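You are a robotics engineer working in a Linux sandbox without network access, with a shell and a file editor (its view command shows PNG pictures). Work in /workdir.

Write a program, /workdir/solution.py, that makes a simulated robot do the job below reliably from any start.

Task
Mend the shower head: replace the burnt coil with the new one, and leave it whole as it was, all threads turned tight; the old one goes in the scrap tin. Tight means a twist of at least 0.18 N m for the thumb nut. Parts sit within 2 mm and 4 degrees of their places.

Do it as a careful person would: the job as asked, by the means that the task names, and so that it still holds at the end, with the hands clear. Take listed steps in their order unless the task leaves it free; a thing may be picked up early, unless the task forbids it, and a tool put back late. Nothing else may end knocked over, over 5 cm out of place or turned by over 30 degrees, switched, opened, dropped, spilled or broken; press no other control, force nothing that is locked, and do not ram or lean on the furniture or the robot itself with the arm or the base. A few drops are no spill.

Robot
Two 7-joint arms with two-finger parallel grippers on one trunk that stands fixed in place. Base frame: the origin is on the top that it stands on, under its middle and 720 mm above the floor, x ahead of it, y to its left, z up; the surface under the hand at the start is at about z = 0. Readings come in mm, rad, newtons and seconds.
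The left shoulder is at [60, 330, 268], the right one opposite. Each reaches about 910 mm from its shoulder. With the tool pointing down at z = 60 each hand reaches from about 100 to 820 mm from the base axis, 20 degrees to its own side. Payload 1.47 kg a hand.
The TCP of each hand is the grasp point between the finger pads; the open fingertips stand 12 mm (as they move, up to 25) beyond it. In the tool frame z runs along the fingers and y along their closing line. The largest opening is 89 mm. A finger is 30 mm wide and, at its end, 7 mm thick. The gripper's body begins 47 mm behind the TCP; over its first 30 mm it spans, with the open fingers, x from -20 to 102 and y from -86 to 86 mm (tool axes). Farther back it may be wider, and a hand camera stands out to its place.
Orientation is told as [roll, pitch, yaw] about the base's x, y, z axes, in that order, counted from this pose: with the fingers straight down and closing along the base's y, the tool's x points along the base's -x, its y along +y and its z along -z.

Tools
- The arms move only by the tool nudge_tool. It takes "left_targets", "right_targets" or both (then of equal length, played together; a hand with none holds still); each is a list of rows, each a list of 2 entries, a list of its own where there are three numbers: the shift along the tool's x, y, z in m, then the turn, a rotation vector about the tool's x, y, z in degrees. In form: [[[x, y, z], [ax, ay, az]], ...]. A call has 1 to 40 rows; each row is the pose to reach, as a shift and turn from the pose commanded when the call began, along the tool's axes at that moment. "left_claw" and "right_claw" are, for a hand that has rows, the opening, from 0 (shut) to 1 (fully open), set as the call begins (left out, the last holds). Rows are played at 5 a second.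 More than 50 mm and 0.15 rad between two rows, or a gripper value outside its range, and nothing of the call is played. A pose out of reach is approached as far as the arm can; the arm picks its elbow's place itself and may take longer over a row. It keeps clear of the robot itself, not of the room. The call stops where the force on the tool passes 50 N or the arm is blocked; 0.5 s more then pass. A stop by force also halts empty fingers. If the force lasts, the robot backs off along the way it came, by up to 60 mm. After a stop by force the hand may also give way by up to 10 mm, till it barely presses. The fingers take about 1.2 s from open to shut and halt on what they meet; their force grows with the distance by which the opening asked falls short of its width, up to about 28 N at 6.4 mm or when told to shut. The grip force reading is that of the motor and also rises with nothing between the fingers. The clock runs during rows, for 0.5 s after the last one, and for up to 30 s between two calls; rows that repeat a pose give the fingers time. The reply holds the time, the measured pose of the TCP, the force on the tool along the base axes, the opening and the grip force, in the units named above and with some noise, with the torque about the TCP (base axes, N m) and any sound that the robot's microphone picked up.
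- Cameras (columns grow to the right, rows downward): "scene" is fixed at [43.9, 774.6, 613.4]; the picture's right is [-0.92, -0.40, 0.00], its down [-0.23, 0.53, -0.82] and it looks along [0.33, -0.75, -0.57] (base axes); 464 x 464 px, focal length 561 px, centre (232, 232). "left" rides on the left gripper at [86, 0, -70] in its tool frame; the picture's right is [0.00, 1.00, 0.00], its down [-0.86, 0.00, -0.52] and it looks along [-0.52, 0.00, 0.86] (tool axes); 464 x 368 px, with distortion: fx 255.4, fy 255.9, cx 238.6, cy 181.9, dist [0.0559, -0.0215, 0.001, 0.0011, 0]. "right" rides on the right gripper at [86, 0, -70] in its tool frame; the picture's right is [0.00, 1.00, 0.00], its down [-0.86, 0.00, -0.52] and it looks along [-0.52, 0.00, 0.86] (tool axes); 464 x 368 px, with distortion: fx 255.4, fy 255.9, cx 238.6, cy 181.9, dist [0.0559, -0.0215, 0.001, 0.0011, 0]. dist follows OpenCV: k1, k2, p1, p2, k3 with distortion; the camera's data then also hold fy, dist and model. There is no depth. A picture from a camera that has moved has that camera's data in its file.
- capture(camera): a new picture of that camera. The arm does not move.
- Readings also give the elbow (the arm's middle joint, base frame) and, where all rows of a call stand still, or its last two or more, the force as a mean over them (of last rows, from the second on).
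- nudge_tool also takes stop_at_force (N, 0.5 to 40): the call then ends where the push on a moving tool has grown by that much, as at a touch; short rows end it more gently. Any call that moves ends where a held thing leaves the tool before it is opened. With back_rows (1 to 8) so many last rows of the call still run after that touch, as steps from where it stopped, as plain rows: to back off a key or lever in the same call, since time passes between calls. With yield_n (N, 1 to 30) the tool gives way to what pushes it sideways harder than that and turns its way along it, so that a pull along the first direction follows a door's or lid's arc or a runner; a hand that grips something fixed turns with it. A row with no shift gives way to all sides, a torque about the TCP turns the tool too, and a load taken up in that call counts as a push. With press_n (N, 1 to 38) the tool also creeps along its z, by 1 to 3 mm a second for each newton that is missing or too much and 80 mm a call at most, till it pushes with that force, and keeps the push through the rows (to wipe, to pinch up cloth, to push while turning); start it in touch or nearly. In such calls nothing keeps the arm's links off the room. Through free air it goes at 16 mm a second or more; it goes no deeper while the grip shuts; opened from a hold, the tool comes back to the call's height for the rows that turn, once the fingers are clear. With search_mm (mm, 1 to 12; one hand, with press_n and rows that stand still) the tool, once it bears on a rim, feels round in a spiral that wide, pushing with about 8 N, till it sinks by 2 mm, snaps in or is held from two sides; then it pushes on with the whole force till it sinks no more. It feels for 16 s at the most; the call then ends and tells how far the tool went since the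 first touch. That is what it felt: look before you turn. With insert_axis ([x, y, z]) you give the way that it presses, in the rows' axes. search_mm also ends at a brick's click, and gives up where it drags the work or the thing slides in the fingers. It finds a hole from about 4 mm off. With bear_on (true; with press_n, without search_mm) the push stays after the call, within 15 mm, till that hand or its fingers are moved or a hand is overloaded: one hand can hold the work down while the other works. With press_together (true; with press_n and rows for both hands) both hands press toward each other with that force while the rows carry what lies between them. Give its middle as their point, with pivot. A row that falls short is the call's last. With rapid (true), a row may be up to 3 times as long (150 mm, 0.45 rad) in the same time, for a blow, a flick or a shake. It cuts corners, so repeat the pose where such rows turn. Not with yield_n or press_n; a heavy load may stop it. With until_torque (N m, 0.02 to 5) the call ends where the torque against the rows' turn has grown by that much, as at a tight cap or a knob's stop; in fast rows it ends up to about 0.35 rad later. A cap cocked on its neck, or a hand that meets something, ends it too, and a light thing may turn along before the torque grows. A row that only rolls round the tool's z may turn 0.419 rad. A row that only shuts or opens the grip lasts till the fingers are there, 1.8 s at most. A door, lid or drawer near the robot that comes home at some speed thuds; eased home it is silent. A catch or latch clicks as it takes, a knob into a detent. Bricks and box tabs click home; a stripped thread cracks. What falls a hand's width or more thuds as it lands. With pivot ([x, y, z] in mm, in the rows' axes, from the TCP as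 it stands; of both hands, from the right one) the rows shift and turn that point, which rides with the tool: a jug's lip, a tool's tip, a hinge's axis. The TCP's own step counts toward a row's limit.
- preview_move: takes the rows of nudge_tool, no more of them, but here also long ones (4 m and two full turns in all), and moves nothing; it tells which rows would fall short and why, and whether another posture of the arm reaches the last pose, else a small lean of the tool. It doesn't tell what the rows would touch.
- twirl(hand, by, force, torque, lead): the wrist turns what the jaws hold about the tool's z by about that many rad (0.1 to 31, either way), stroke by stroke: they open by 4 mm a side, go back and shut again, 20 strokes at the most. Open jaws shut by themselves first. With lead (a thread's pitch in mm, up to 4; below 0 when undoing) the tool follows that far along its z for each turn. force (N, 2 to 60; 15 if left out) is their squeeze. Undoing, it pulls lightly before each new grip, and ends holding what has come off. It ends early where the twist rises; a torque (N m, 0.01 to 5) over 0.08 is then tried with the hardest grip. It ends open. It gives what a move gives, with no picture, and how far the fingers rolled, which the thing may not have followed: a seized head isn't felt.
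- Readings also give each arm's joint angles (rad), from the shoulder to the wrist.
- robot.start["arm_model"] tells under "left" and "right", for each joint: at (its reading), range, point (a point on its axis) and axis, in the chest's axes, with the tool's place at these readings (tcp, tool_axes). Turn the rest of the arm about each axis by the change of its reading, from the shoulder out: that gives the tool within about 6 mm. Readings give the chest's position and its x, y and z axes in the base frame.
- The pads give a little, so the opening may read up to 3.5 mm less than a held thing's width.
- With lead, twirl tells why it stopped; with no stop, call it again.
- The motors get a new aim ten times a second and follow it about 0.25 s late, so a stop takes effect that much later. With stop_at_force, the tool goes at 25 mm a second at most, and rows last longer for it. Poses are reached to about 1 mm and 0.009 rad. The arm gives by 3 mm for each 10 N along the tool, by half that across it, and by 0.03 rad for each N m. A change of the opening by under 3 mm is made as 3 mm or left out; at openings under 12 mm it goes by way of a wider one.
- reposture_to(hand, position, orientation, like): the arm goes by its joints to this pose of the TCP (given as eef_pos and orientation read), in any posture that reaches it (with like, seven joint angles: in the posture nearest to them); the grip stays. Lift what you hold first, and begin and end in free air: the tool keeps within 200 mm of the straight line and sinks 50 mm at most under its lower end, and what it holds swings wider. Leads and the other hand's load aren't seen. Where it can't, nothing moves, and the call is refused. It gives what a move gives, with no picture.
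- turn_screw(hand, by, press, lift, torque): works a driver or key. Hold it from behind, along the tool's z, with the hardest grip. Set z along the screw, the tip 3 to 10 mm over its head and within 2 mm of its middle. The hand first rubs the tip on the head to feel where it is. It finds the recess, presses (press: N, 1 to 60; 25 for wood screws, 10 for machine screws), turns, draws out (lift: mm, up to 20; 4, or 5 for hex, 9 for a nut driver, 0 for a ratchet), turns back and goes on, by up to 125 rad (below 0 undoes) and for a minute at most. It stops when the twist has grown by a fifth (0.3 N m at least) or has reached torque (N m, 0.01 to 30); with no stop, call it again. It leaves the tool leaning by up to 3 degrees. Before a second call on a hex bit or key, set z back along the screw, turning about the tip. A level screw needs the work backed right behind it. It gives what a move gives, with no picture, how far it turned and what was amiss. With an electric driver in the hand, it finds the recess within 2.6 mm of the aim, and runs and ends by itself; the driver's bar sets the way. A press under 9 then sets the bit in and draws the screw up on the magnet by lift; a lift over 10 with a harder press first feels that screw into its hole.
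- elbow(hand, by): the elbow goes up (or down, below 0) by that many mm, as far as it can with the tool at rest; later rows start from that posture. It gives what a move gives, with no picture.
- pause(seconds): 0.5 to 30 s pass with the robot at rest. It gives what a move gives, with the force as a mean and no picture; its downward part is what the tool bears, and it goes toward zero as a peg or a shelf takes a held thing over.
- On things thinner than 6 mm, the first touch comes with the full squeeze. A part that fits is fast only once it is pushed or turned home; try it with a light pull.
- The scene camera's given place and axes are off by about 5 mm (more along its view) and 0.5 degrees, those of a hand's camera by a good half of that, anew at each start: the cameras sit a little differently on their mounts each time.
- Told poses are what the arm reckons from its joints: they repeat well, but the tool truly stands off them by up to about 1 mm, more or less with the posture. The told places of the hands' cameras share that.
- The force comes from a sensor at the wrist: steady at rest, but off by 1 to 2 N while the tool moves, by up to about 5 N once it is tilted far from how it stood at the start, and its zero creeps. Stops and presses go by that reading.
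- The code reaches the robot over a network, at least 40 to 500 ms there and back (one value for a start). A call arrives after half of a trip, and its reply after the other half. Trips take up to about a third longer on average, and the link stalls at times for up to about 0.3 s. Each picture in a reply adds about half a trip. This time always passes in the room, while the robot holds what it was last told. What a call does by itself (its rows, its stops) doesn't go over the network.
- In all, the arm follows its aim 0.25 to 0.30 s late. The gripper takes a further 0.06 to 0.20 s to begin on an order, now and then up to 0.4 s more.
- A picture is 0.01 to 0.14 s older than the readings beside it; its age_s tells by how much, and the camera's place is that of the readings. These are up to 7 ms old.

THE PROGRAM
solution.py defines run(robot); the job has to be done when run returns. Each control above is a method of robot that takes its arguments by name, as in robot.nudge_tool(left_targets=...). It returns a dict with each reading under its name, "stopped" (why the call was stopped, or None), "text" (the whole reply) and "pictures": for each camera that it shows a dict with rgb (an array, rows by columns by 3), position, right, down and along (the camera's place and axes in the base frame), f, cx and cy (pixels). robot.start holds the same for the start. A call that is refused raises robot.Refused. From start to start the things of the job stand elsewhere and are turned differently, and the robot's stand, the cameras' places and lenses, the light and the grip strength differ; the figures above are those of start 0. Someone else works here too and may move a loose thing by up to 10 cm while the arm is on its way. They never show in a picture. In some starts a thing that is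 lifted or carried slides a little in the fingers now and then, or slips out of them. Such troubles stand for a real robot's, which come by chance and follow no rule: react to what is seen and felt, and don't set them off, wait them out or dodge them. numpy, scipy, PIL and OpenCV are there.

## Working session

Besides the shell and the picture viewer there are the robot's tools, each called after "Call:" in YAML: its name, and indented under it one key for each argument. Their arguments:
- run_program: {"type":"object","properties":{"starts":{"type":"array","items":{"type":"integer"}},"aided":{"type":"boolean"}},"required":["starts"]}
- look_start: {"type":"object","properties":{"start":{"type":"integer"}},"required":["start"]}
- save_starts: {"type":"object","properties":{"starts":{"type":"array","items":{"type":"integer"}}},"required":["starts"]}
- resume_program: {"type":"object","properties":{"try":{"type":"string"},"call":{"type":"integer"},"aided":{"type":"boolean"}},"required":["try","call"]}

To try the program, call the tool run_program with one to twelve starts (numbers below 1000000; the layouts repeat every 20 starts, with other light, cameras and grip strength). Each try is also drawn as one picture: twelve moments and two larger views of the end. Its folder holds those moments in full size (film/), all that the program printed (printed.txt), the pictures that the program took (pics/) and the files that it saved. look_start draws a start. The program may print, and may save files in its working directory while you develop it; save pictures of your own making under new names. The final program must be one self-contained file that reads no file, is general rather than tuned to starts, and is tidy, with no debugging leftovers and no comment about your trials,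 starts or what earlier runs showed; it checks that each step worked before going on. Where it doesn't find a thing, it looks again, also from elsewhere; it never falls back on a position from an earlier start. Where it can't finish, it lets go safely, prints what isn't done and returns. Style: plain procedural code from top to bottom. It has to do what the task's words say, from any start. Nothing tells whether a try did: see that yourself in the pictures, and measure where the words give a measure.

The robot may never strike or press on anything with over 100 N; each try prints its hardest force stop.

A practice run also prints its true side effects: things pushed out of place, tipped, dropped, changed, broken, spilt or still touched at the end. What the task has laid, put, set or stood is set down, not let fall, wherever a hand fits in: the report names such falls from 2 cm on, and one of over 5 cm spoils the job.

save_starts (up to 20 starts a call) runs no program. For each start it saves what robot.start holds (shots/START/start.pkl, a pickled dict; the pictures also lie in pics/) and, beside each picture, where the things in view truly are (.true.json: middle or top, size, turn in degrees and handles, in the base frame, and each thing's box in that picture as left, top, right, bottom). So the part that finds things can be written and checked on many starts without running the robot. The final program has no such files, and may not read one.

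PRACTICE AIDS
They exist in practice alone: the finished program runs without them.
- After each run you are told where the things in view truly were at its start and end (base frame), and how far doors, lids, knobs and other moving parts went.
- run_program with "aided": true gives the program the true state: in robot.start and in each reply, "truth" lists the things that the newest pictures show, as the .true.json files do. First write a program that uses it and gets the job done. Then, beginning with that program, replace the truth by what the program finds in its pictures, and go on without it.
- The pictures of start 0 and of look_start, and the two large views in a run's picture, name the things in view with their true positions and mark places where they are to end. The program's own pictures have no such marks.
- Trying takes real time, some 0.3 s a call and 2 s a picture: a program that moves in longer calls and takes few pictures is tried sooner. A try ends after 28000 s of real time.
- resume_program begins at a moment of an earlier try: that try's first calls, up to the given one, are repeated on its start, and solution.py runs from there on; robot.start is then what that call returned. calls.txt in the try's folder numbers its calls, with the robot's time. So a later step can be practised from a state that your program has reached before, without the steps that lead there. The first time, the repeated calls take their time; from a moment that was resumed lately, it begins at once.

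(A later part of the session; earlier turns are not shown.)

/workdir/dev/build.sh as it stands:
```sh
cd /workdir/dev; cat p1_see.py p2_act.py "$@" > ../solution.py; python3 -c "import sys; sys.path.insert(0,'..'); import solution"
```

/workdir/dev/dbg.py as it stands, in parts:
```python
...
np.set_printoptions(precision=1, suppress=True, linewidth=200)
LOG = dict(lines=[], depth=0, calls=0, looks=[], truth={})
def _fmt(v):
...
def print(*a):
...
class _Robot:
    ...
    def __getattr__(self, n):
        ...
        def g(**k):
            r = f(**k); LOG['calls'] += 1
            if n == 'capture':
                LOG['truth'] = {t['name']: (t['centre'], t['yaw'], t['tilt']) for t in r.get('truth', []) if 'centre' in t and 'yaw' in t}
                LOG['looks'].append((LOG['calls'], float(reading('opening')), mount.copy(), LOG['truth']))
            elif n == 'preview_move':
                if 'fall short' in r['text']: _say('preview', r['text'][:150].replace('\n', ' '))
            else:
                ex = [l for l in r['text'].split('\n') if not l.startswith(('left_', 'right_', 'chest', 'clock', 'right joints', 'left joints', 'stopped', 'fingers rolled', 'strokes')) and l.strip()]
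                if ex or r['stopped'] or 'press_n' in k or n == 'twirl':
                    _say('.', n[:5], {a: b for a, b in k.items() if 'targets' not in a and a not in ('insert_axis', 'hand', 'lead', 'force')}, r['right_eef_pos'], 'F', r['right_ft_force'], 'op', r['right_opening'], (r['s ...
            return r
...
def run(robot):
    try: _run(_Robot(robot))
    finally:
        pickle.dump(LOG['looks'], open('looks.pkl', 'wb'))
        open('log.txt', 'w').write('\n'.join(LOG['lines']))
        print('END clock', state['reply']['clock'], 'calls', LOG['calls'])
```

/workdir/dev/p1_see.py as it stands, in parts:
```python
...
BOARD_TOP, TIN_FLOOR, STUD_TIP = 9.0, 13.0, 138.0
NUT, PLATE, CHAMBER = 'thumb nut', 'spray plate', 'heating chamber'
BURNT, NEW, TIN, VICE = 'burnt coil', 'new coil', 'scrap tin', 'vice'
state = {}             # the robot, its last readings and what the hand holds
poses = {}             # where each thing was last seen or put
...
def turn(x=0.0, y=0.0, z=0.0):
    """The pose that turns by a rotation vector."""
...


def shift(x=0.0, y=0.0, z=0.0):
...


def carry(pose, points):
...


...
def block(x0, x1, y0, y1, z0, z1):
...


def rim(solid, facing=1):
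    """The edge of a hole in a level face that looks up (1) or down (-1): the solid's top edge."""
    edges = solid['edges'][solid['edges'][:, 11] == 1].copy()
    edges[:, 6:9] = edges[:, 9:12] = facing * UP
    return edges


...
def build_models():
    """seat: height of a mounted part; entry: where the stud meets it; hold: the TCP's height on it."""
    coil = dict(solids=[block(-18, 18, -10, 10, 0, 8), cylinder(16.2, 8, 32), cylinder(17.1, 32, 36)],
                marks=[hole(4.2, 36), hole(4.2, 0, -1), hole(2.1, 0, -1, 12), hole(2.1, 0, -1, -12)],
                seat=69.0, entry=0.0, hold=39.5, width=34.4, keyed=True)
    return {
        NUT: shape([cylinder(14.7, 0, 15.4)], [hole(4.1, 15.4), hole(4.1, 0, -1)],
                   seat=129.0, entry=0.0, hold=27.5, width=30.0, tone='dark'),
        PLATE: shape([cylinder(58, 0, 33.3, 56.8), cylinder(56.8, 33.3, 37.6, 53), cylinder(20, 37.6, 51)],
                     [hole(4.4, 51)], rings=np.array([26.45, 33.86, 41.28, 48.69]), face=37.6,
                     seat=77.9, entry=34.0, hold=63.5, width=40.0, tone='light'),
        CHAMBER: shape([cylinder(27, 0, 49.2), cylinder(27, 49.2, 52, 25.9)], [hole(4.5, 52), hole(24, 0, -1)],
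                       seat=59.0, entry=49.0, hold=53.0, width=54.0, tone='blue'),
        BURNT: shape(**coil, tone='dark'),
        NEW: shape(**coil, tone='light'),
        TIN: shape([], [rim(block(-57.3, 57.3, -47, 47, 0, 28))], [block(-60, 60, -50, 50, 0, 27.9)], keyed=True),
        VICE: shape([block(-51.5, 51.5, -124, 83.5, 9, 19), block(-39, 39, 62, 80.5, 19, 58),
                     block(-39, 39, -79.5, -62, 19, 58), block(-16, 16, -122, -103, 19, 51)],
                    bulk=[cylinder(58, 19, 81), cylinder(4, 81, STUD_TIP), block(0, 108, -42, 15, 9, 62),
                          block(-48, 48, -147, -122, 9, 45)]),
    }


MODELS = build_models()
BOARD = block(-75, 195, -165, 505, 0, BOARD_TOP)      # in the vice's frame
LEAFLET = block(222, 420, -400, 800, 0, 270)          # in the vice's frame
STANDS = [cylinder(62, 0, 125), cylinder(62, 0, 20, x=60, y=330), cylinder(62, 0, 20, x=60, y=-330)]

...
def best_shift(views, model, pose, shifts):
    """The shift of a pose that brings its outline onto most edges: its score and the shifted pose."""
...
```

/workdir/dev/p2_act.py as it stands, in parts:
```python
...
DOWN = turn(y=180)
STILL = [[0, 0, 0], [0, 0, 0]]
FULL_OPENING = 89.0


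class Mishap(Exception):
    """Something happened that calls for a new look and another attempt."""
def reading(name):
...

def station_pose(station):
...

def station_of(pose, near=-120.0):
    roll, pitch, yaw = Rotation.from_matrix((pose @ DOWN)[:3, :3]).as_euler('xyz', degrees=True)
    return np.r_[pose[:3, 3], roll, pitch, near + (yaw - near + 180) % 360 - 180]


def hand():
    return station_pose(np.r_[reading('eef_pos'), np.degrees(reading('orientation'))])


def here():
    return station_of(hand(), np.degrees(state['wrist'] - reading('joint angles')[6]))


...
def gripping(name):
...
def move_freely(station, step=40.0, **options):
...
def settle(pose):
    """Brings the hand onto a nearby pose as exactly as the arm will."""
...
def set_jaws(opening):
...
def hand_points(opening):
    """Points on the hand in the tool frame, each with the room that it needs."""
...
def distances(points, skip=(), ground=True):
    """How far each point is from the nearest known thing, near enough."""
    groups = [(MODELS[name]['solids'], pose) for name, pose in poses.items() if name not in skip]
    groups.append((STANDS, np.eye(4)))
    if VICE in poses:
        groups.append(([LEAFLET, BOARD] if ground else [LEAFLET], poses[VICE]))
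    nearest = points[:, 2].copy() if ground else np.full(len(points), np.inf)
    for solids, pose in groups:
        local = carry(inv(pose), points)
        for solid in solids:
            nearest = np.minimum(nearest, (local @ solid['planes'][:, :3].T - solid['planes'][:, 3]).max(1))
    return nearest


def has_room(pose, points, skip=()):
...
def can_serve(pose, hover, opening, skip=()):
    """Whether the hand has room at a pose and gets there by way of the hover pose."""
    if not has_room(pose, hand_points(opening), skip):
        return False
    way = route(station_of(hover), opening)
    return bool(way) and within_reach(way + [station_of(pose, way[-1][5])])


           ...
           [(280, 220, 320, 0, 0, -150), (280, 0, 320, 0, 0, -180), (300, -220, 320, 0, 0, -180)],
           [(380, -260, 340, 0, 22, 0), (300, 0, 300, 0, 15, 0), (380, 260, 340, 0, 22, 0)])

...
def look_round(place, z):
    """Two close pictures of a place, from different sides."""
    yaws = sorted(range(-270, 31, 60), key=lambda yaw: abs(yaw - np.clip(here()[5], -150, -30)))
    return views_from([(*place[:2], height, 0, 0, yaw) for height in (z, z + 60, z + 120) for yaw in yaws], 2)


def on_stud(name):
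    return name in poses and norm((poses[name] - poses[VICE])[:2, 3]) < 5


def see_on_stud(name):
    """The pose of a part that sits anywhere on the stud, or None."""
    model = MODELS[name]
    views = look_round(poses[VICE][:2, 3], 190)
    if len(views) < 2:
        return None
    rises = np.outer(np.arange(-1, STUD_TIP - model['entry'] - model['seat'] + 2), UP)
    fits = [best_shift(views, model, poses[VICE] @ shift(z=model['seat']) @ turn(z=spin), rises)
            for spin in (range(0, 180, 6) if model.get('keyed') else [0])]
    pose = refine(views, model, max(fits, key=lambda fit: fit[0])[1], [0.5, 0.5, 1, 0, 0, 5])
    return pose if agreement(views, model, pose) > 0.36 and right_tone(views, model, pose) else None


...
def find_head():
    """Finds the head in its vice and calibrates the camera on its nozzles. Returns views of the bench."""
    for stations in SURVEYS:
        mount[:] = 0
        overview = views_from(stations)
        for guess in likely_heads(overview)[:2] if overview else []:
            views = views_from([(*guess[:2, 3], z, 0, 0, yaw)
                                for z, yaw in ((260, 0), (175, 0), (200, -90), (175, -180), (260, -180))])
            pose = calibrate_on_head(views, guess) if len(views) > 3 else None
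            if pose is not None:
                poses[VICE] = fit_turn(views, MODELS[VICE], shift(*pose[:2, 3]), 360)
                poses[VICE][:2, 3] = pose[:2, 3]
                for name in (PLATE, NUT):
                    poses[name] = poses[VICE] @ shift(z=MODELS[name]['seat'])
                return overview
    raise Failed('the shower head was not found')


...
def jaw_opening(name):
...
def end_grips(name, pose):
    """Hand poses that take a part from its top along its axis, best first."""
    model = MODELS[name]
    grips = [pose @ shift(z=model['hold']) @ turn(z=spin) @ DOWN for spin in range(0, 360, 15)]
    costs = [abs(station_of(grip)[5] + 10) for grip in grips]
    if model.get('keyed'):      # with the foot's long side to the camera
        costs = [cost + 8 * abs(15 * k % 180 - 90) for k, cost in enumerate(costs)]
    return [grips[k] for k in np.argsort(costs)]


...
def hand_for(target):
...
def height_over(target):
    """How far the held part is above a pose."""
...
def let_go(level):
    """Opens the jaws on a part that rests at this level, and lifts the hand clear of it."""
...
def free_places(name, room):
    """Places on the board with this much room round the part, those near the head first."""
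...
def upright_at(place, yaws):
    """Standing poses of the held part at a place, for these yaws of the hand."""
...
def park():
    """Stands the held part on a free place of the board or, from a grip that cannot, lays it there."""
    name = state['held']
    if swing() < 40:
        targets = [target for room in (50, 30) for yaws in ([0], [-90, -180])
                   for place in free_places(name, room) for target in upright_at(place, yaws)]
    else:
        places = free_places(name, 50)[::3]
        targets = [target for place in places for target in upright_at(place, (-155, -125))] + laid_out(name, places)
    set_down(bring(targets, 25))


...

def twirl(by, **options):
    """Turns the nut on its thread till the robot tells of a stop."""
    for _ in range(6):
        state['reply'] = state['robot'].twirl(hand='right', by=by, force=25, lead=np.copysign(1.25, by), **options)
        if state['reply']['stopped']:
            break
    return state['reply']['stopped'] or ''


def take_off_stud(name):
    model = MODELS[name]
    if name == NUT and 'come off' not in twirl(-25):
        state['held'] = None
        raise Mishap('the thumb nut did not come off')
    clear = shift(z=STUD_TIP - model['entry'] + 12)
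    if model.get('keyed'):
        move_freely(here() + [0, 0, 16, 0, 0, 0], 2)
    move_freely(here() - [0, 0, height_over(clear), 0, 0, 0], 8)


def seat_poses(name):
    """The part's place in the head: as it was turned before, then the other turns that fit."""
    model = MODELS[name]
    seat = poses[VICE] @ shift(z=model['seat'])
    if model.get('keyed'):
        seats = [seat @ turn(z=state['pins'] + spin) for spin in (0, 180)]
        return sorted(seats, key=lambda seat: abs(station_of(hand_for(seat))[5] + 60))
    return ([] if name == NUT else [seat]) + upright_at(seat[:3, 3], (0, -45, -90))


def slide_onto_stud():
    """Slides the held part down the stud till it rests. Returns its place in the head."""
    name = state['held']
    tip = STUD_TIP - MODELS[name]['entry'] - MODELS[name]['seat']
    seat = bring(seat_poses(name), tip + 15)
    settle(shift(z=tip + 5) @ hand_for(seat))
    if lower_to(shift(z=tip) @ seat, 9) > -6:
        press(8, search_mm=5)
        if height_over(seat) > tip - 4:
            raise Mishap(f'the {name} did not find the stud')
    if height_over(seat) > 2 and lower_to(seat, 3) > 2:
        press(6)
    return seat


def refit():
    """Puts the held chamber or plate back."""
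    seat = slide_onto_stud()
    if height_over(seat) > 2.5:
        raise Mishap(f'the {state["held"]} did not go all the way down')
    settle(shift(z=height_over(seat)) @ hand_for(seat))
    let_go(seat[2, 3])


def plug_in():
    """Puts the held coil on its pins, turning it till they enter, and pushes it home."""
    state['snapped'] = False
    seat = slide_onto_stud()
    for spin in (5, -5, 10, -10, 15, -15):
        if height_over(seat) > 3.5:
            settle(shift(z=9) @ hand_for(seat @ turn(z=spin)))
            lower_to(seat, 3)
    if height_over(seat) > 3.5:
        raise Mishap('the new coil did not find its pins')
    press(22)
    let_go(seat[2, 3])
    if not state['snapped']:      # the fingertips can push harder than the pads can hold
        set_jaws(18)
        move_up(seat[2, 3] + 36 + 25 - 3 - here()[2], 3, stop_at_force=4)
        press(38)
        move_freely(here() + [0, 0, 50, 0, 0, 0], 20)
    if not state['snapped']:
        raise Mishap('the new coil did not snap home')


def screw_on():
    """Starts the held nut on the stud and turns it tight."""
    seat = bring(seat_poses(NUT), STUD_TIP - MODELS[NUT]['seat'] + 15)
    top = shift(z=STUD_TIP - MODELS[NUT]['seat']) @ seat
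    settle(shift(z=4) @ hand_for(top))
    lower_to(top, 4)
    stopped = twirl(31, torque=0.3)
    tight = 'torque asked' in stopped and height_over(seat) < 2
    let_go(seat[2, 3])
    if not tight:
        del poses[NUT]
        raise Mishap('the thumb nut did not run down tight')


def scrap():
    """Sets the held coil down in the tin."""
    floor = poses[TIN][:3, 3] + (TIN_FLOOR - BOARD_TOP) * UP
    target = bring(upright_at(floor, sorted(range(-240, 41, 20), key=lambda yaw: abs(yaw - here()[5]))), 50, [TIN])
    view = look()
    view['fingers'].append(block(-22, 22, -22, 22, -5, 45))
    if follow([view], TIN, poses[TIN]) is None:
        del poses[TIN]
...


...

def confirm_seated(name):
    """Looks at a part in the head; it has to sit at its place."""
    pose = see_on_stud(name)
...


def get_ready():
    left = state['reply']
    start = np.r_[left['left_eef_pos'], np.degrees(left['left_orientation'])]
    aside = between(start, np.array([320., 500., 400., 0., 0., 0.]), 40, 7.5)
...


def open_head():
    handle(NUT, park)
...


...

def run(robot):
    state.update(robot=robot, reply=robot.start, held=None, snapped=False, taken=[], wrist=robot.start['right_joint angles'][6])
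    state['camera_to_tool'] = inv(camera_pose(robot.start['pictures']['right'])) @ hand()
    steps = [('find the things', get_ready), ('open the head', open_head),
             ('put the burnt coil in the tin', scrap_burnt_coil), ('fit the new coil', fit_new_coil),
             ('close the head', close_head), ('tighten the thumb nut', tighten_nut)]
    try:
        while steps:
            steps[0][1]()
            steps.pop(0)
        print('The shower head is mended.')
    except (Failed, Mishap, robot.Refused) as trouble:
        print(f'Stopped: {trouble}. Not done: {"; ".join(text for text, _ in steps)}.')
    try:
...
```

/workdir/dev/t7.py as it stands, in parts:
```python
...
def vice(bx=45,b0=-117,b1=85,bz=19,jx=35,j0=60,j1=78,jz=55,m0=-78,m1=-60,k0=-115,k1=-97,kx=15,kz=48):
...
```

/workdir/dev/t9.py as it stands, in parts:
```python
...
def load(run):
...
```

```bash
cd /workdir; grep -v follow runs/019_start4/log.txt | awk '/preview/{c++; if(c<4||c%50==0)print substr($0,1,220); next}{c=0; print substr($0,1,170)}' | sed -n 5,50p;  grep -v follow runs/019_start10/log.txt | awk '/preview/{c++; if(c<3||c%50==0)print substr($0,1,220); next}{c=0; print substr($0,1,170)}' | sed -n '/handle burnt/,/handle new coil plug/p'; grep -c preview runs/019_*/log.txt
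```

```text
 28   34.1  fit_near [2] scrap tin [275.5 244.5  18.4] = <[280.2 244.4   9. ] h90.3 t0.0>
 28   34.1 > find new coil [2]
 34   43.3  fit_near [2] new coil [182.9 -25.9  22.5] = <[195.6 -23.2   7.8] h-151.2 t20.1>
 34   43.3 > handle new coil park
 34   43.3  > grasp new coil
 45   55.4   inhand new coil mid [ 0.  -0.3 20.5] d [ 0.  0. -0.] rot [-0.  -0.  -0.1] score 0.62 op 34.4 est [189.7 -24.   24.8] ([190.0, -23.0, 24.0], 31.0, 21)
 46   57.0  > park
 46   57.0   > bring [1794] 25
 47   57.0    preview right hand would fall short: row 7, 8, 9, 10 (row 7: the arm would meet the robot's body; short by 3.0 mm and 1.082 rad; another posture of the arm re
 48   57.0    preview right hand would fall short: row 7, 8, 9, 10 (row 7: the arm would meet the robot's body; short by 2.0 mm and 1.082 rad; another posture of the arm re
 49   57.0    preview right hand would fall short: row 7, 8, 9, 10 (row 7: the arm would meet the robot's body; short by 3.0 mm and 1.082 rad; another posture of the arm re
 96   57.0    preview right hand would fall short: row 7, 8, 9, 10 (row 7: the arm would meet the robot's body; short by 5.0 mm and 0.838 rad; another posture of the arm re
146   57.0    preview right hand would fall short: row 7, 8, 9, 10 (row 7: the arm would meet the robot's body; short by 6.0 mm and 0.908 rad; another posture of the arm re
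196   57.0    preview right hand would fall short: row 7, 8, 9, 10 (row 7: the arm would meet the robot's body; short by 6.0 mm and 1.361 rad; another posture of the arm re
246   57.0    preview right hand would fall short: row 7, 8, 9, 10 (row 7: joint 7 at its end (1 is at the shoulder); short by 12.0 mm and 1.239 rad; another posture of the
257   99.4    inhand new coil mid [ 0.1 -0.3 20.5] d [-0.6  0.   0.5] rot [-0.   0.1  0.2] score 0.57 op 34.4 est [397.2 -67.8  51. ] ([397.0, -67.0, 51.0], -180.0, 0)
261  103.2   bring = <[398.  -66.3   9. ] h0.5 t0.0>
263  104.7    . nudge {'stop_at_force': 3} [398.8, -65.9, 48.2] F [-0.1, 0.3, 0.2] op 34.4 stopped in row 9 (right hand): the force on the tool changed by as much as was 
263  107.0   lower_to <[398.  -66.3   9. ] h0.5 t0.0> = 0.69
265  109.5 > handle thumb nut park
265  109.5  > grasp thumb nut
275  121.3   inhand thumb nut mid [ 0.3 -0.4 20.8] d [-0.9  0.   0.2] rot [-0.   3.4 -0. ] score 0.71 op 28.8 est [ 275.6 -160.6  136.5] ([275.0, -160.0, 137.0], -90.0, 0
275  121.3  > take_off_stud thumb nut
276  121.3    . twirl {'by': -25} [274.3, -160.5, 159.9] F [-0.2, 0.0, 0.0] op 44.4  
277  187.1    . twirl {'by': -25} [274.6, -160.0, 162.6] F [0.0, -0.5, 0.1] op 44.4  
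278  262.3    . twirl {'by': -25} [274.8, -160.1, 169.3] F [-0.1, -0.6, -0.6] op 28.8 it has come off its thread and is still held 
278  308.7   twirl -25 = it has come off its thread and is still held
279  309.8  > park
279  309.8   > bring [1896] 25
284  315.2    inhand thumb nut mid [-0.6 -0.4 21. ] d [-0.1  0.  -0.3] rot [-0.  -1.1 -0.1] score 0.74 op 28.8 est [271.5  -1.2  41.9] ([271.0, -1.0, 43.0], -75.0, 1)
285  316.4   bring = <[271.8  -0.7   9. ] h14.8 t0.0>
287  317.9    . nudge {'stop_at_force': 3} [272.1, 0.7, 36.5] F [-0.3, -0.5, 0.4] op 28.8 stopped in row 9 (right hand): the force on the tool changed by as much as was a
287  320.3   lower_to <[271.8  -0.7   9. ] h14.8 t0.0> = -1.00
289  322.9 > handle spray plate park
289  322.9  > grasp spray plate
300  333.9   inhand spray plate mid [ 0.2 -0.3 38.8] d [-0.1  0.   0.2] rot [0.  0.1 0.2] score 0.50 op 38.4 est [ 274.3 -161.   103.2] ([275.0, -161.0, 103.0], -90.0, 0)
300  333.9  > take_off_stud spray plate
301  336.0  > park
301  336.0   > bring [78] 25
306  341.2    inhand spray plate mid [ 0.1 -0.3 39. ] d [-0.1 -0.   0.1] rot [ 0.  -0.1  0.1] score 0.54 op 38.4 est [385.6  67.   59.2] ([386.0, 68.0, 60.0], -75.0, 0)
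309  344.2   bring = <[386.9  67.1   9. ] h15.0 t0.0>
311  345.6    . nudge {'stop_at_force': 3} [387.2, 67.6, 72.9] F [0.4, -0.1, 0.1] op 38.4 stopped in row 9 (right hand): the force on the tool changed by as much as was a
311  348.1   lower_to <[386.9  67.1   9. ] h15.0 t0.0> = -0.43
319  355.9 see_on_stud heating chamber = <[ 274.6 -160.7   59.2] h-0.3 t0.0>
319  355.9 > handle heating chamber park
319  355.9  > grasp heating chamber
176  450.7 > handle burnt coil scrap
176  450.7  > grasp burnt coil
185  463.8   inhand burnt coil mid [-0.4 -0.5 21.7] d [-0.4  0.   0.3] rot [ 0.  -0.5 -0.2] score 0.60 op 34.4 est [ 274.6 -210.3   86.7] ([275.0, -210.0, 87.0], -90.0, 0
185  463.8  > take_off_stud burnt coil
186  463.8   . nudge {} [273.3, -210.8, 124.5] F [0.1, -0.3, -1.1] op 34.4  ['heard: pop']
187  469.9  > scrap
187  469.9   > bring [15] 50 [1]
192  479.4    . nudge {} [237.9, 180.3, 135.1] F [0.2, -0.2, -1.0] op 34.0  ['right hand out of reach, approached as far as the arm can: row 12 (row 12: joint 5, 7 at its
193  482.6    . nudge {} [237.0, 180.9, 135.0] F [0.2, -0.4, -1.2] op 34.0  ['right hand out of reach, approached as far as the arm can: row 1 (row 1: joint 5, 7 at its e
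194  483.6    . nudge {} [235.9, 181.9, 134.8] F [0.0, -0.2, -0.9] op 34.0  ['right hand out of reach, approached as far as the arm can: row 1 (row 1: joint 5, 7 at its e
194  484.6  PRINT trying again: the arm fell short
194  484.6  > recover
196  487.1   inhand burnt coil mid [-0.8 -0.5 22. ] d [-0.2 -0.1  0.3] rot [ 0.2 -0.1 -4.6] score 0.68 op 34.0 est [235.2 180.3 172.3] ([236.0, 180.0, 172.0], 160.0, 0)
196  487.1   > park
196  487.1    > bring [282] 25
197  487.1     preview right hand would fall short: row 2, 3, 4, 5 (row 2: joint 5, 7 at its end (1 is at the shoulder); short by 59.0 mm and 0.663 rad; another posture of t
198  487.1     preview right hand would fall short: row 2, 3, 4, 5 (row 2: joint 5, 7 at its end (1 is at the shoulder); short by 61.0 mm and 0.663 rad; another posture of t
246  487.1     preview right hand would fall short: row 2, 3, 4, 5 (row 2: joint 5, 7 at its end (1 is at the shoulder); short by 57.0 mm and 0.663 rad; another posture of t
293  521.3     inhand burnt coil mid [-1.  -0.5 22.3] d [-0. -0. -0.] rot [ 0.   0.1 -0.5] score 0.64 op 34.0 est [226.8  25.4  53.2] ([228.0, 25.0, 53.0], 96.0, 0)
294  522.9    bring = <[228.   26.8   9. ] h-85.1 t0.0>
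296  524.6     . nudge {'stop_at_force': 3} [229.3, 25.9, 49.6] F [0.0, -0.7, -0.1] op 34.0 stopped in row 8 (right hand): the force on the tool changed by as much as was
296  527.0    lower_to <[228.   26.8   9. ] h-85.1 t0.0> = 0.57
298  529.9  > grasp burnt coil
299  529.9   preview right hand would fall short: row 3, 4, 5, 6 (row 3: joint 5, 7 at its end (1 is at the shoulder); short by 3.0 mm and 0.314 rad; another posture of th
300  529.9   preview right hand would fall short: row 3, 4, 5, 6, 7 (row 3: joint 5, 7 at its end (1 is at the shoulder); short by 3.0 mm and 0.192 rad; another posture of
314  545.1   inhand burnt coil mid [ 0.8 -0.4 21.7] d [-0.3 -0.  -0. ] rot [ 0.  -0.8  0.8] score 0.54 op 34.4 est [228.   26.1  27. ] ([229.0, 26.0, 27.0], 96.0, 0)
315  547.2  > scrap
315  547.2   > bring [15] 50 [1]
319  550.2    inhand burnt coil mid [ 0.5 -0.4 21.7] d [ 0. -0. -0.] rot [0.  0.1 0.8] score 0.62 op 34.4 est [239.  178.6  80.3] ([240.0, 179.0, 80.0], 89.0, 0)
323  555.1   bring = <[239.3 179.   13. ] h-89.0 t0.0>
326  558.2    . nudge {'stop_at_force': 3} [238.2, 179.6, 53.2] F [0.3, -0.7, 0.4] op 34.4 stopped in row 9 (right hand): the force on the tool changed by as much as was 
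326  560.8   lower_to <[239.3 179.   13. ] h-89.0 t0.0> = 0.51
328  563.8 > handle new coil plug_in
runs/019_start10/log.txt:108
runs/019_start13/log.txt:4
runs/019_start16/log.txt:1
runs/019_start2/log.txt:0
runs/019_start4/log.txt:206
runs/019_start6/log.txt:1
runs/019_start7/log.txt:1
runs/019_start8/log.txt:1
```

```bash
cd /workdir/dev; python3 - <<'E'
s=open('p2_act.py').read()
def sub(a,b):
    global s
    assert s.count(a)==1,(s.count(a),a)
    s=s.replace(a,b)
def subf(start,end,b):
    global s
    i=s.index(start); j=s.index(end,i)
    s=s[:i]+b+s[j:]
sub('FULL_OPENING = 89.0\n','FULL_OPENING = 89.0\nSHOULDER = np.array([60., -330.])\nWORK_YAW = -95.0       # leaves the wrist room to turn both ways anywhere on the bench\n')
subf('def station_of(','def hand(','''def middle_yaw(pose):
    """The yaw that puts the wrist in the middle of its range, with the hand at this place."""
    x, y = pose[:2, 3] - SHOULDER
    return np.degrees(np.arctan2(y, x)) - 180


def station_of(pose, near=None):
    near = middle_yaw(pose) if near is None else near
    roll, pitch, yaw = Rotation.from_matrix((pose @ DOWN)[:3, :3]).as_euler('xyz', degrees=True)
    return np.r_[pose[:3, 3], roll, pitch, near + (yaw - near + 180) % 360 - 180]


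''')
sub("station_of(hand(), np.degrees(state['wrist'] - reading('joint angles')[6]))","station_of(hand(), middle_yaw(hand()) - np.degrees(reading('joint angles')[6]))")
sub(", wrist=robot.start['right_joint angles'][6]","")
sub('''    if not has_room(pose, hand_points(opening), skip):
        return False''','''    if abs(station_of(pose)[5] - middle_yaw(pose)) > 160 or not has_room(pose, hand_points(opening), skip):
        return False''')
sub("groups.append(([LEAFLET, BOARD] if ground else [LEAFLET], poses[VICE]))","groups.append(([LEAFLET, BOARD] if ground else [LEAFLET], poses[VICE]))")
sub("[(380, -260, 340, 0, 22, 0), (300, 0, 300, 0, 15, 0), (380, 260, 340, 0, 22, 0)]","[(340, -300, 340, 0, 22, -90), (340, -50, 340, 0, 22, -90), (340, 200, 340, 0, 22, -90)]")
sub("yaws = sorted(range(-270, 31, 60), key=lambda yaw: abs(yaw - np.clip(here()[5], -150, -30)))","yaws = sorted(range(-270, 31, 60), key=lambda yaw: abs(yaw - WORK_YAW) + abs(yaw - here()[5]) / 2)")
sub("((260, 0), (175, 0), (200, -90), (175, -180), (260, -180))","((260, -20), (175, -20), (200, -110), (175, -200), (260, -200))")
sub('''                for name in (PLATE, NUT):
                    poses[name] = poses[VICE] @ shift(z=MODELS[name]['seat'])
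''','''                poses.update({name: seat_of(name) for name in (NUT, PLATE, CHAMBER, BURNT)})
''')
sub('''def on_stud(name):''','''def seat_of(name):
    """A part's pose in the mounted head. The coil's pins stand along the vice."""
    return poses[VICE] @ shift(z=MODELS[name]['seat']) @ turn(z=90 if MODELS[name].get('keyed') else 0)


def on_stud(name):''')
sub("best_shift(views, model, poses[VICE] @ shift(z=model['seat']) @ turn(z=spin), rises)","best_shift(views, model, seat_of(name) @ turn(z=spin), rises)")
sub("abs(station_of(grip)[5] + 10)","abs(station_of(grip)[5] - WORK_YAW)")
sub("for room in (50, 30) for yaws in ([0], [-90, -180])","for room in (50, 30, 12) for yaws in ([-90], [-45, -150])")
subf('def twirl(','def take_off_stud','''def twirl(by, **options):
    """Turns the nut till it is off or tight, setting the open jaws back on the stud's axis now and then."""
    seat = seat_of(NUT) @ shift(z=MODELS[NUT]['hold'])
    state['held'] = None
    for _ in range(14):
        state['reply'] = state['robot'].twirl(hand='right', by=by, force=28, lead=np.copysign(1.25, by), **options)
        stopped = state['reply']['stopped'] or ''
        if 'come off' in stopped:
            break
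        if gripping(NUT):
            set_jaws(jaw_opening(NUT))
        settle(station_pose([*seat[:2, 3], max(here()[2], seat[2, 3]), 0, 0, here()[5]]))
        if 'torque asked' in stopped:
            break
    return stopped


''')
sub('''    if name == NUT and 'come off' not in twirl(-25):
        state['held'] = None
        raise Mishap('the thumb nut did not come off')
''','''    if name == NUT and 'come off' not in twirl(-15):
        raise Mishap('the thumb nut did not come off')
    state['held'] = name
''')
subf('def seat_poses(','def slide_onto_stud','''def seat_poses(name):
    """The part's place in the head: as it was turned before, then the other turns that fit."""
    seat = seat_of(name)
    if MODELS[name].get('keyed'):
        return sorted([seat, seat @ turn(z=180)], key=lambda seat: abs(station_of(hand_for(seat))[5] - WORK_YAW))
    return ([] if name == NUT else [seat]) + upright_at(seat[:3, 3], (-90, -135, -45))


def confirm_seated(name):
    """Looks at a part that was put in the head; it has to sit at its place."""
    pose = see_on_stud(name)
    if pose is None:
        del poses[name]
        raise Mishap(f'the {name} is not seen in the head')
    if pose[2, 3] > MODELS[name]['seat'] + 3:
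        poses[name] = pose
        raise Mishap(f'the {name} sits too high')


''')
sub('''    seat = slide_onto_stud()
    if height_over(seat) > 2.5:
        raise Mishap(f'the {state["held"]} did not go all the way down')
    settle(shift(z=height_over(seat)) @ hand_for(seat))
    let_go(seat[2, 3])
''','''    name, seat = state['held'], slide_onto_stud()
    if height_over(seat) > 2.5:
        raise Mishap(f'the {name} did not go all the way down')
    settle(shift(z=height_over(seat)) @ hand_for(seat))
    let_go(seat[2, 3])
    confirm_seated(name)
''')
sub('''        raise Mishap('the new coil did not snap home')
''','''        raise Mishap('the new coil did not snap home')
    confirm_seated(NEW)
''')
subf("    stopped = twirl(31, torque=0.3)","def scrap(",'''    tight = all('torque asked' in twirl(12, torque=0.3) for _ in range(2))
    poses[NUT] = seat
    move_freely(here() + [0, 0, 35, 0, 0, 0], 20)
    confirm_seated(NUT)
    if not tight:
        raise Mishap('the thumb nut did not come tight')


''')
subf('''def confirm_seated(name):
    """Looks at a part in the head;''','def get_ready','')
subf('def open_head','def run(','')
subf("    steps = [('find the things'","    try:\n        while steps","""    steps = [('find the things', get_ready),
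             ('take the thumb nut off', handle, NUT, park),
             ('take the spray plate off', handle, PLATE, park),
             ('take the heating chamber off', handle, CHAMBER, park),
             ('put the burnt coil in the tin', handle, BURNT, scrap),
             ('plug the new coil in', handle, NEW, plug_in),
             ('put the heating chamber back', handle, CHAMBER, refit),
             ('put the spray plate back', handle, PLATE, refit),
             ('screw the thumb nut tight', handle, NUT, screw_on)]
""")
sub('''            steps[0][1]()
''','''            _, action, *arguments = steps[0]
            action(*arguments)
''')
sub('text for text, _ in steps','step[0] for step in steps')
sub("def get_ready():\n",'def get_ready():\n    """Moves the left hand aside and finds everything; a new coil that lies or leans is stood up."""\n')
open('p2_act.py','w').write(s)
s=open('p1_see.py').read()
sub("seat=129.0, entry=0.0, hold=27.5","seat=129.0, entry=0.0, hold=28.5")
sub('''def rim(solid''','''def leaning(solid, pose):
    """A solid moved to another pose, as an obstacle."""
    normals = solid['planes'][:, :3] @ pose[:3, :3].T
    return dict(planes=np.c_[normals, solid['planes'][:, 3] + normals @ pose[:3, 3]],
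                corners=carry(pose, solid['corners']))


def rim(solid''')
sub('''BOARD = block(-75, 195, -165, 505, 0, BOARD_TOP)      # in the vice's frame
LEAFLET = block(222, 420, -400, 800, 0, 270)          # in the vice's frame
''','''# The board and the room that the leaflet behind it may take, in the vice's frame; the robot's feet.
BOARD = block(-75, 195, -165, 505, 0, BOARD_TOP)
LEAFLET = leaning(block(0, 200, -400, 800, -20, 300), shift(x=212) @ turn(y=24))
''')
open('p1_see.py','w').write(s)
s=open('dbg.py').read()
sub("                if ex or r['stopped'] or","                j = np.degrees(r['right_joint angles']); LOG['joints'].append((LOG['calls'], *r['right_eef_pos'], *np.degrees(r['right_orientation']), *j))\n                if ex or r['stopped'] or")
sub("looks=[],","looks=[], joints=[],")
sub("        open('log.txt'","        np.savetxt('joints.txt', LOG['joints'], fmt='%5.0f')\n        open('log.txt'")
sub("'stopped', 'fingers rolled', 'strokes')","'stopped', 'strokes', 'stops so far')")
sub("(r['stopped'] or '')[:90]","('touch' if 'as much as was asked' in (r['stopped'] or '') else (r['stopped'] or '')[:90])")
open('dbg.py','w').write(s)
E
bash build.sh dbg.py; cat > t11.py <<'E'
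import sys; sys.path.insert(0,'/workdir')
import solution as S, numpy as np, json, glob, os, time
from solution import shift, turn, MODELS, NUT, PLATE, CHAMBER, NEW, TIN, VICE, BURNT
rng=np.random.default_rng(0)
L={}
for s in range(20):
    seen={}
    for f in glob.glob(f'/workdir/shots/{s}/pics/*.true.json'):
        j=json.load(open(f))
        for t in (j if isinstance(j,list) else j.get('things',j)):
            if 'centre' in t: seen.setdefault(t['name'],t)
    L[s]=seen
def ok(p,op,skip=()): return abs(S.station_of(p)[5]-S.middle_yaw(p))<=160 and S.has_room(p,S.hand_points(op),skip)
for s,t in L.items():
  for rep in range(3):
    S.poses.clear(); S.state.update(taken=[])
    h=t[PLATE]['centre']; S.poses[VICE]=shift(h[0],h[1],0)
    S.poses.update({n:S.seat_of(n) for n in (NUT,PLATE,CHAMBER,BURNT)})
    tin=t.get(TIN,dict(centre=[230,245],yaw=90)); S.poses[TIN]=shift(*tin['centre'][:2],9)@turn(z=tin['yaw'])
    c=np.array(t[NEW]['centre'][:2])
    if rep: c=c+rng.uniform([0,-60],[100,60])
    S.poses[NEW]=shift(*c,9)
    out=[]
    for n in (NUT,PLATE,CHAMBER):
        del S.poses[n]; S.state['grip']=np.linalg.inv(shift(z=MODELS[n]['hold'])@S.DOWN)
        r=next(((room,T) for room in (50,30,12) for yaws in ([-90],[-45,-150]) for p in S.free_places(n,room) for T in S.upright_at(p,yaws) if ok(S.hand_for(T),S.jaw_opening(n))),None)
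        if r is None: out.append('NONE'); continue
        S.poses[n]=r[1]; out.append(f'{r[0]} {(r[1][:2,3]-h[:2]).round()} {S.station_of(S.hand_for(r[1]))[5]:.0f}')
    g=[]
    for n in (BURNT,NEW,CHAMBER,PLATE,NUT):
        gg=next((x for x in S.end_grips(n,S.poses[n]) if ok(x,S.jaw_opening(n),[n])),None)
        g.append(None if gg is None else round(S.station_of(gg)[5])); del S.poses[n]
    print(s,out,g)
E
python3 t11.py
```

```text
0 ['50 [118.  88.] -90', '30 [ 77. 191.] -90', '50 [ 130. -128.] -90'] [-180, -90, -90, -90, -90]
0 ['50 [118.  88.] -90', '30 [  5. 239.] -90', '50 [ 130. -128.] -90'] [-180, -90, -90, -90, -90]
0 ['50 [118.  88.] -90', '50 [  5. 227.] -90', '50 [ 130. -128.] -90'] [-180, -90, -90, -90, -90]
1 ['50 [118.  88.] -90', '30 [ 77. 191.] -90', '50 [ 130. -128.] -90'] [-180, -90, -90, -90, -90]
1 ['50 [118.  88.] -90', '12 [  5. 155.] -90', '50 [ 130. -128.] -90'] [-180, -90, -90, -90, -90]
1 ['50 [118.  88.] -90', '12 [  5. 155.] -90', '50 [ 130. -128.] -90'] [-180, -90, -90, -90, -90]
2 ['50 [118.  88.] -90', '50 [ 17. 203.] -90', '50 [ 130. -128.] -90'] [-180, -135, -90, -90, -90]
2 ['50 [118.  88.] -90', '50 [ 77. 215.] -90', '50 [ 130. -128.] -90'] [-180, -90, -90, -90, -90]
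2 ['50 [118.  88.] -90', '30 [ 77. 191.] -90', '50 [ 130. -128.] -90'] [-180, -90, -90, -90, -90]
3 ['50 [118.  88.] -90', '30 [113. 191.] -90', '50 [ 130. -128.] -90'] [-180, -90, -90, -90, -90]
3 ['50 [ -2. 160.] -90', '30 [101. 191.] -90', '50 [ 130. -128.] -90'] [-180, -90, -90, -90, -90]
3 ['50 [-14. 160.] -90', '30 [ 77. 215.] -90', '50 [ 130. -128.] -90'] [-180, -90, -90, -90, -90]
4 ['50 [118.  88.] -90', '50 [ 41. 203.] -90', '50 [ 130. -128.] -90'] [-180, -90, -90, -90, -90]
4 ['50 [118.  88.] -90', '30 [113. 191.] -90', '50 [ 130. -128.] -90'] [-180, -90, -90, -90, -90]
4 ['50 [118.  88.] -90', '50 [ 77. 215.] -90', '50 [ 130. -128.] -90'] [-180, -90, -90, -90, -90]
5 ['50 [118.  88.] -90', '30 [113. 191.] -90', '50 [ 130. -128.] -90'] [-180, -90, -90, -90, -90]
5 ['50 [118.  88.] -90', '30 [113. 191.] -90', '50 [ 130. -128.] -90'] [-180, -90, -90, -90, -90]
5 ['50 [118.  88.] -90', '12 [125. 299.] -90', '50 [-38. 172.] -90'] [-180, -90, -90, -90, -90]
6 ['50 [118.  88.] -90', '50 [ 77. 215.] -90', '50 [ 130. -128.] -90'] [-180, -90, -90, -90, -90]
6 ['50 [118.  88.] -90', '30 [113. 191.] -90', '50 [ 130. -128.] -90'] [-180, -90, -90, -90, -90]
6 ['50 [118.  88.] -90', '50 [  5. 203.] -90', '50 [ 130. -128.] -90'] [-180, -75, -90, -90, -90]
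7 ['50 [118.  88.] -90', '50 [ 77. 215.] -90', '50 [ 130. -128.] -90'] [-180, -90, -90, -90, -90]
7 ['50 [118.  88.] -90', '12 [101. 179.] -90', '50 [ 130. -128.] -90'] [-180, -120, -90, -90, -90]
7 ['50 [118.  88.] -90', '30 [ 29. 227.] -90', '50 [ 130. -128.] -90'] [-180, -90, -90, -90, -90]
8 ['50 [118.  88.] -90', '30 [113. 191.] -90', '50 [ 130. -128.] -90'] [-180, -90, -90, -90, -90]
8 ['50 [118.  88.] -90', '12 [113. 179.] -90', '50 [ 130. -128.] -90'] [-180, -135, -90, -90, -90]
8 ['50 [-38. 160.] -90', '30 [ 89. 239.] -90', '50 [ 130. -128.] -90'] [-180, -90, -90, -90, -90]
9 ['50 [118.  88.] -90', '30 [ 89. 191.] -90', '50 [ 130. -128.] -90'] [-180, -90, -90, -90, -90]
9 ['50 [118.  88.] -90', '12 [125. 179.] -90', '50 [ 130. -128.] -90'] [-180, -135, -90, -90, -90]
9 ['50 [-14. 160.] -90', '30 [ 77. 215.] -90', '50 [ 130. -128.] -90'] [-180, -90, -90, -90, -90]
10 ['50 [118.  88.] -90', '50 [ 29. 203.] -90', '50 [ 130. -128.] -90'] [-180, -90, -90, -90, -90]
10 ['50 [118.  88.] -90', '50 [ 89. 215.] -90', '50 [ 130. -128.] -90'] [-180, -90, -90, -90, -90]
10 ['50 [118.  88.] -90', '50 [ 89. 215.] -90', '50 [ 130. -128.] -90'] [-180, -90, -90, -90, -90]
11 ['50 [118.  88.] -90', '30 [ 77. 191.] -90', '50 [ 130. -128.] -90'] [-180, -90, -90, -90, -90]
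11 ['50 [118.  88.] -90', '30 [  5. 179.] -90', '50 [ 130. -128.] -90'] [-180, -90, -90, -90, -90]
11 ['50 [118.  88.] -90', '30 [101. 191.] -90', '50 [ 130. -128.] -90'] [-180, -90, -90, -90, -90]
12 ['50 [118.  88.] -90', '50 [ 77. 215.] -90', '50 [ 130. -128.] -90'] [-180, -90, -90, -90, -90]
12 ['50 [118.  88.] -90', '50 [ 89. 215.] -90', '50 [ 130. -128.] -90'] [-180, -90, -90, -90, -90]
12 ['50 [118.  88.] -90', '12 [125. 179.] -90', '50 [ 130. -128.] -90'] [-180, -105, -90, -90, -90]
13 ['50 [118.  88.] -90', '50 [ 77. 215.] -90', '50 [ 130. -128.] -90'] [-180, -90, -90, -90, -90]
13 ['50 [118.  88.] -90', '30 [ 77. 311.] -90', '50 [ 130. -128.] -90'] [-180, -90, -90, -90, -90]
13 ['50 [118.  88.] -90', '30 [ 89. 191.] -90', '50 [ 130. -128.] -90'] [-180, -90, -90, -90, -90]
14 ['50 [118.  88.] -90', '50 [ 65. 203.] -90', '50 [ 130. -128.] -90'] [-180, -90, -90, -90, -90]
14 ['50 [118.  88.] -90', '30 [ 89. 191.] -90', '50 [ 130. -128.] -90'] [-180, -90, -90, -90, -90]
14 ['50 [118.  88.] -90', '50 [  5. 203.] -90', '50 [ 130. -128.] -90'] [-180, -45, -90, -90, -90]
15 ['50 [118.  88.] -90', '30 [101. 191.] -90', '50 [ 130. -128.] -90'] [-180, -90, -90, -90, -90]
15 ['50 [118.  88.] -90', '30 [  5. 215.] -90', '50 [ 130. -128.] -90'] [-180, -90, -90, -90, -90]
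15 ['50 [118.  88.] -90', '30 [113. 191.] -90', '50 [ 130. -128.] -90'] [-180, -90, -90, -90, -90]
16 ['50 [118.  88.] -90', '30 [ 53. 179.] -90', '50 [ 130. -128.] -90'] [-180, -90, -90, -90, -90]
16 ['50 [118.  88.] -90', '30 [  5. 179.] -90', '50 [ 130. -128.] -90'] [-180, -90, -90, -90, -90]
16 ['50 [118.  88.] -90', '30 [  5. 179.] -90', '50 [ 130. -128.] -90'] [-180, None, -90, -90, -90]
17 ['50 [118.  88.] -90', '30 [ 89. 191.] -90', '50 [ 130. -128.] -90'] [-180, -90, -90, -90, -90]
17 ['50 [118.  88.] -90', '12 [113. 179.] -90', '50 [ 130. -128.] -90'] [-180, -90, -90, -90, -90]
17 ['50 [118.  88.] -90', '50 [ -7. 203.] -90', '50 [ 130. -128.] -90'] [-180, -90, -90, -90, -90]
18 ['50 [118.  88.] -90', '30 [ 65. 179.] -90', '50 [ 130. -128.] -90'] [-180, -90, -90, -90, -90]
18 ['50 [118.  88.] -90', '30 [  5. 179.] -90', '50 [ 130. -128.] -90'] [-180, None, -90, -90, -90]
18 ['50 [118.  88.] -90', '30 [113. 191.] -90', '50 [ 130. -128.] -90'] [-180, -90, -90, -90, -90]
19 ['50 [118.  88.] -90', '50 [ 89. 215.] -90', '50 [ 130. -128.] -90'] [-180, -90, -90, -90, -90]
19 ['50 [118.  88.] -90', '30 [  5. 179.] -90', '50 [ 130. -128.] -90'] [-180, -90, -90, -90, -90]
19 ['50 [118.  88.] -90', '12 [125. 311.] -90', '50 [ 130. -128.] -90'] [-180, -90, -90, -90, -90]
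```

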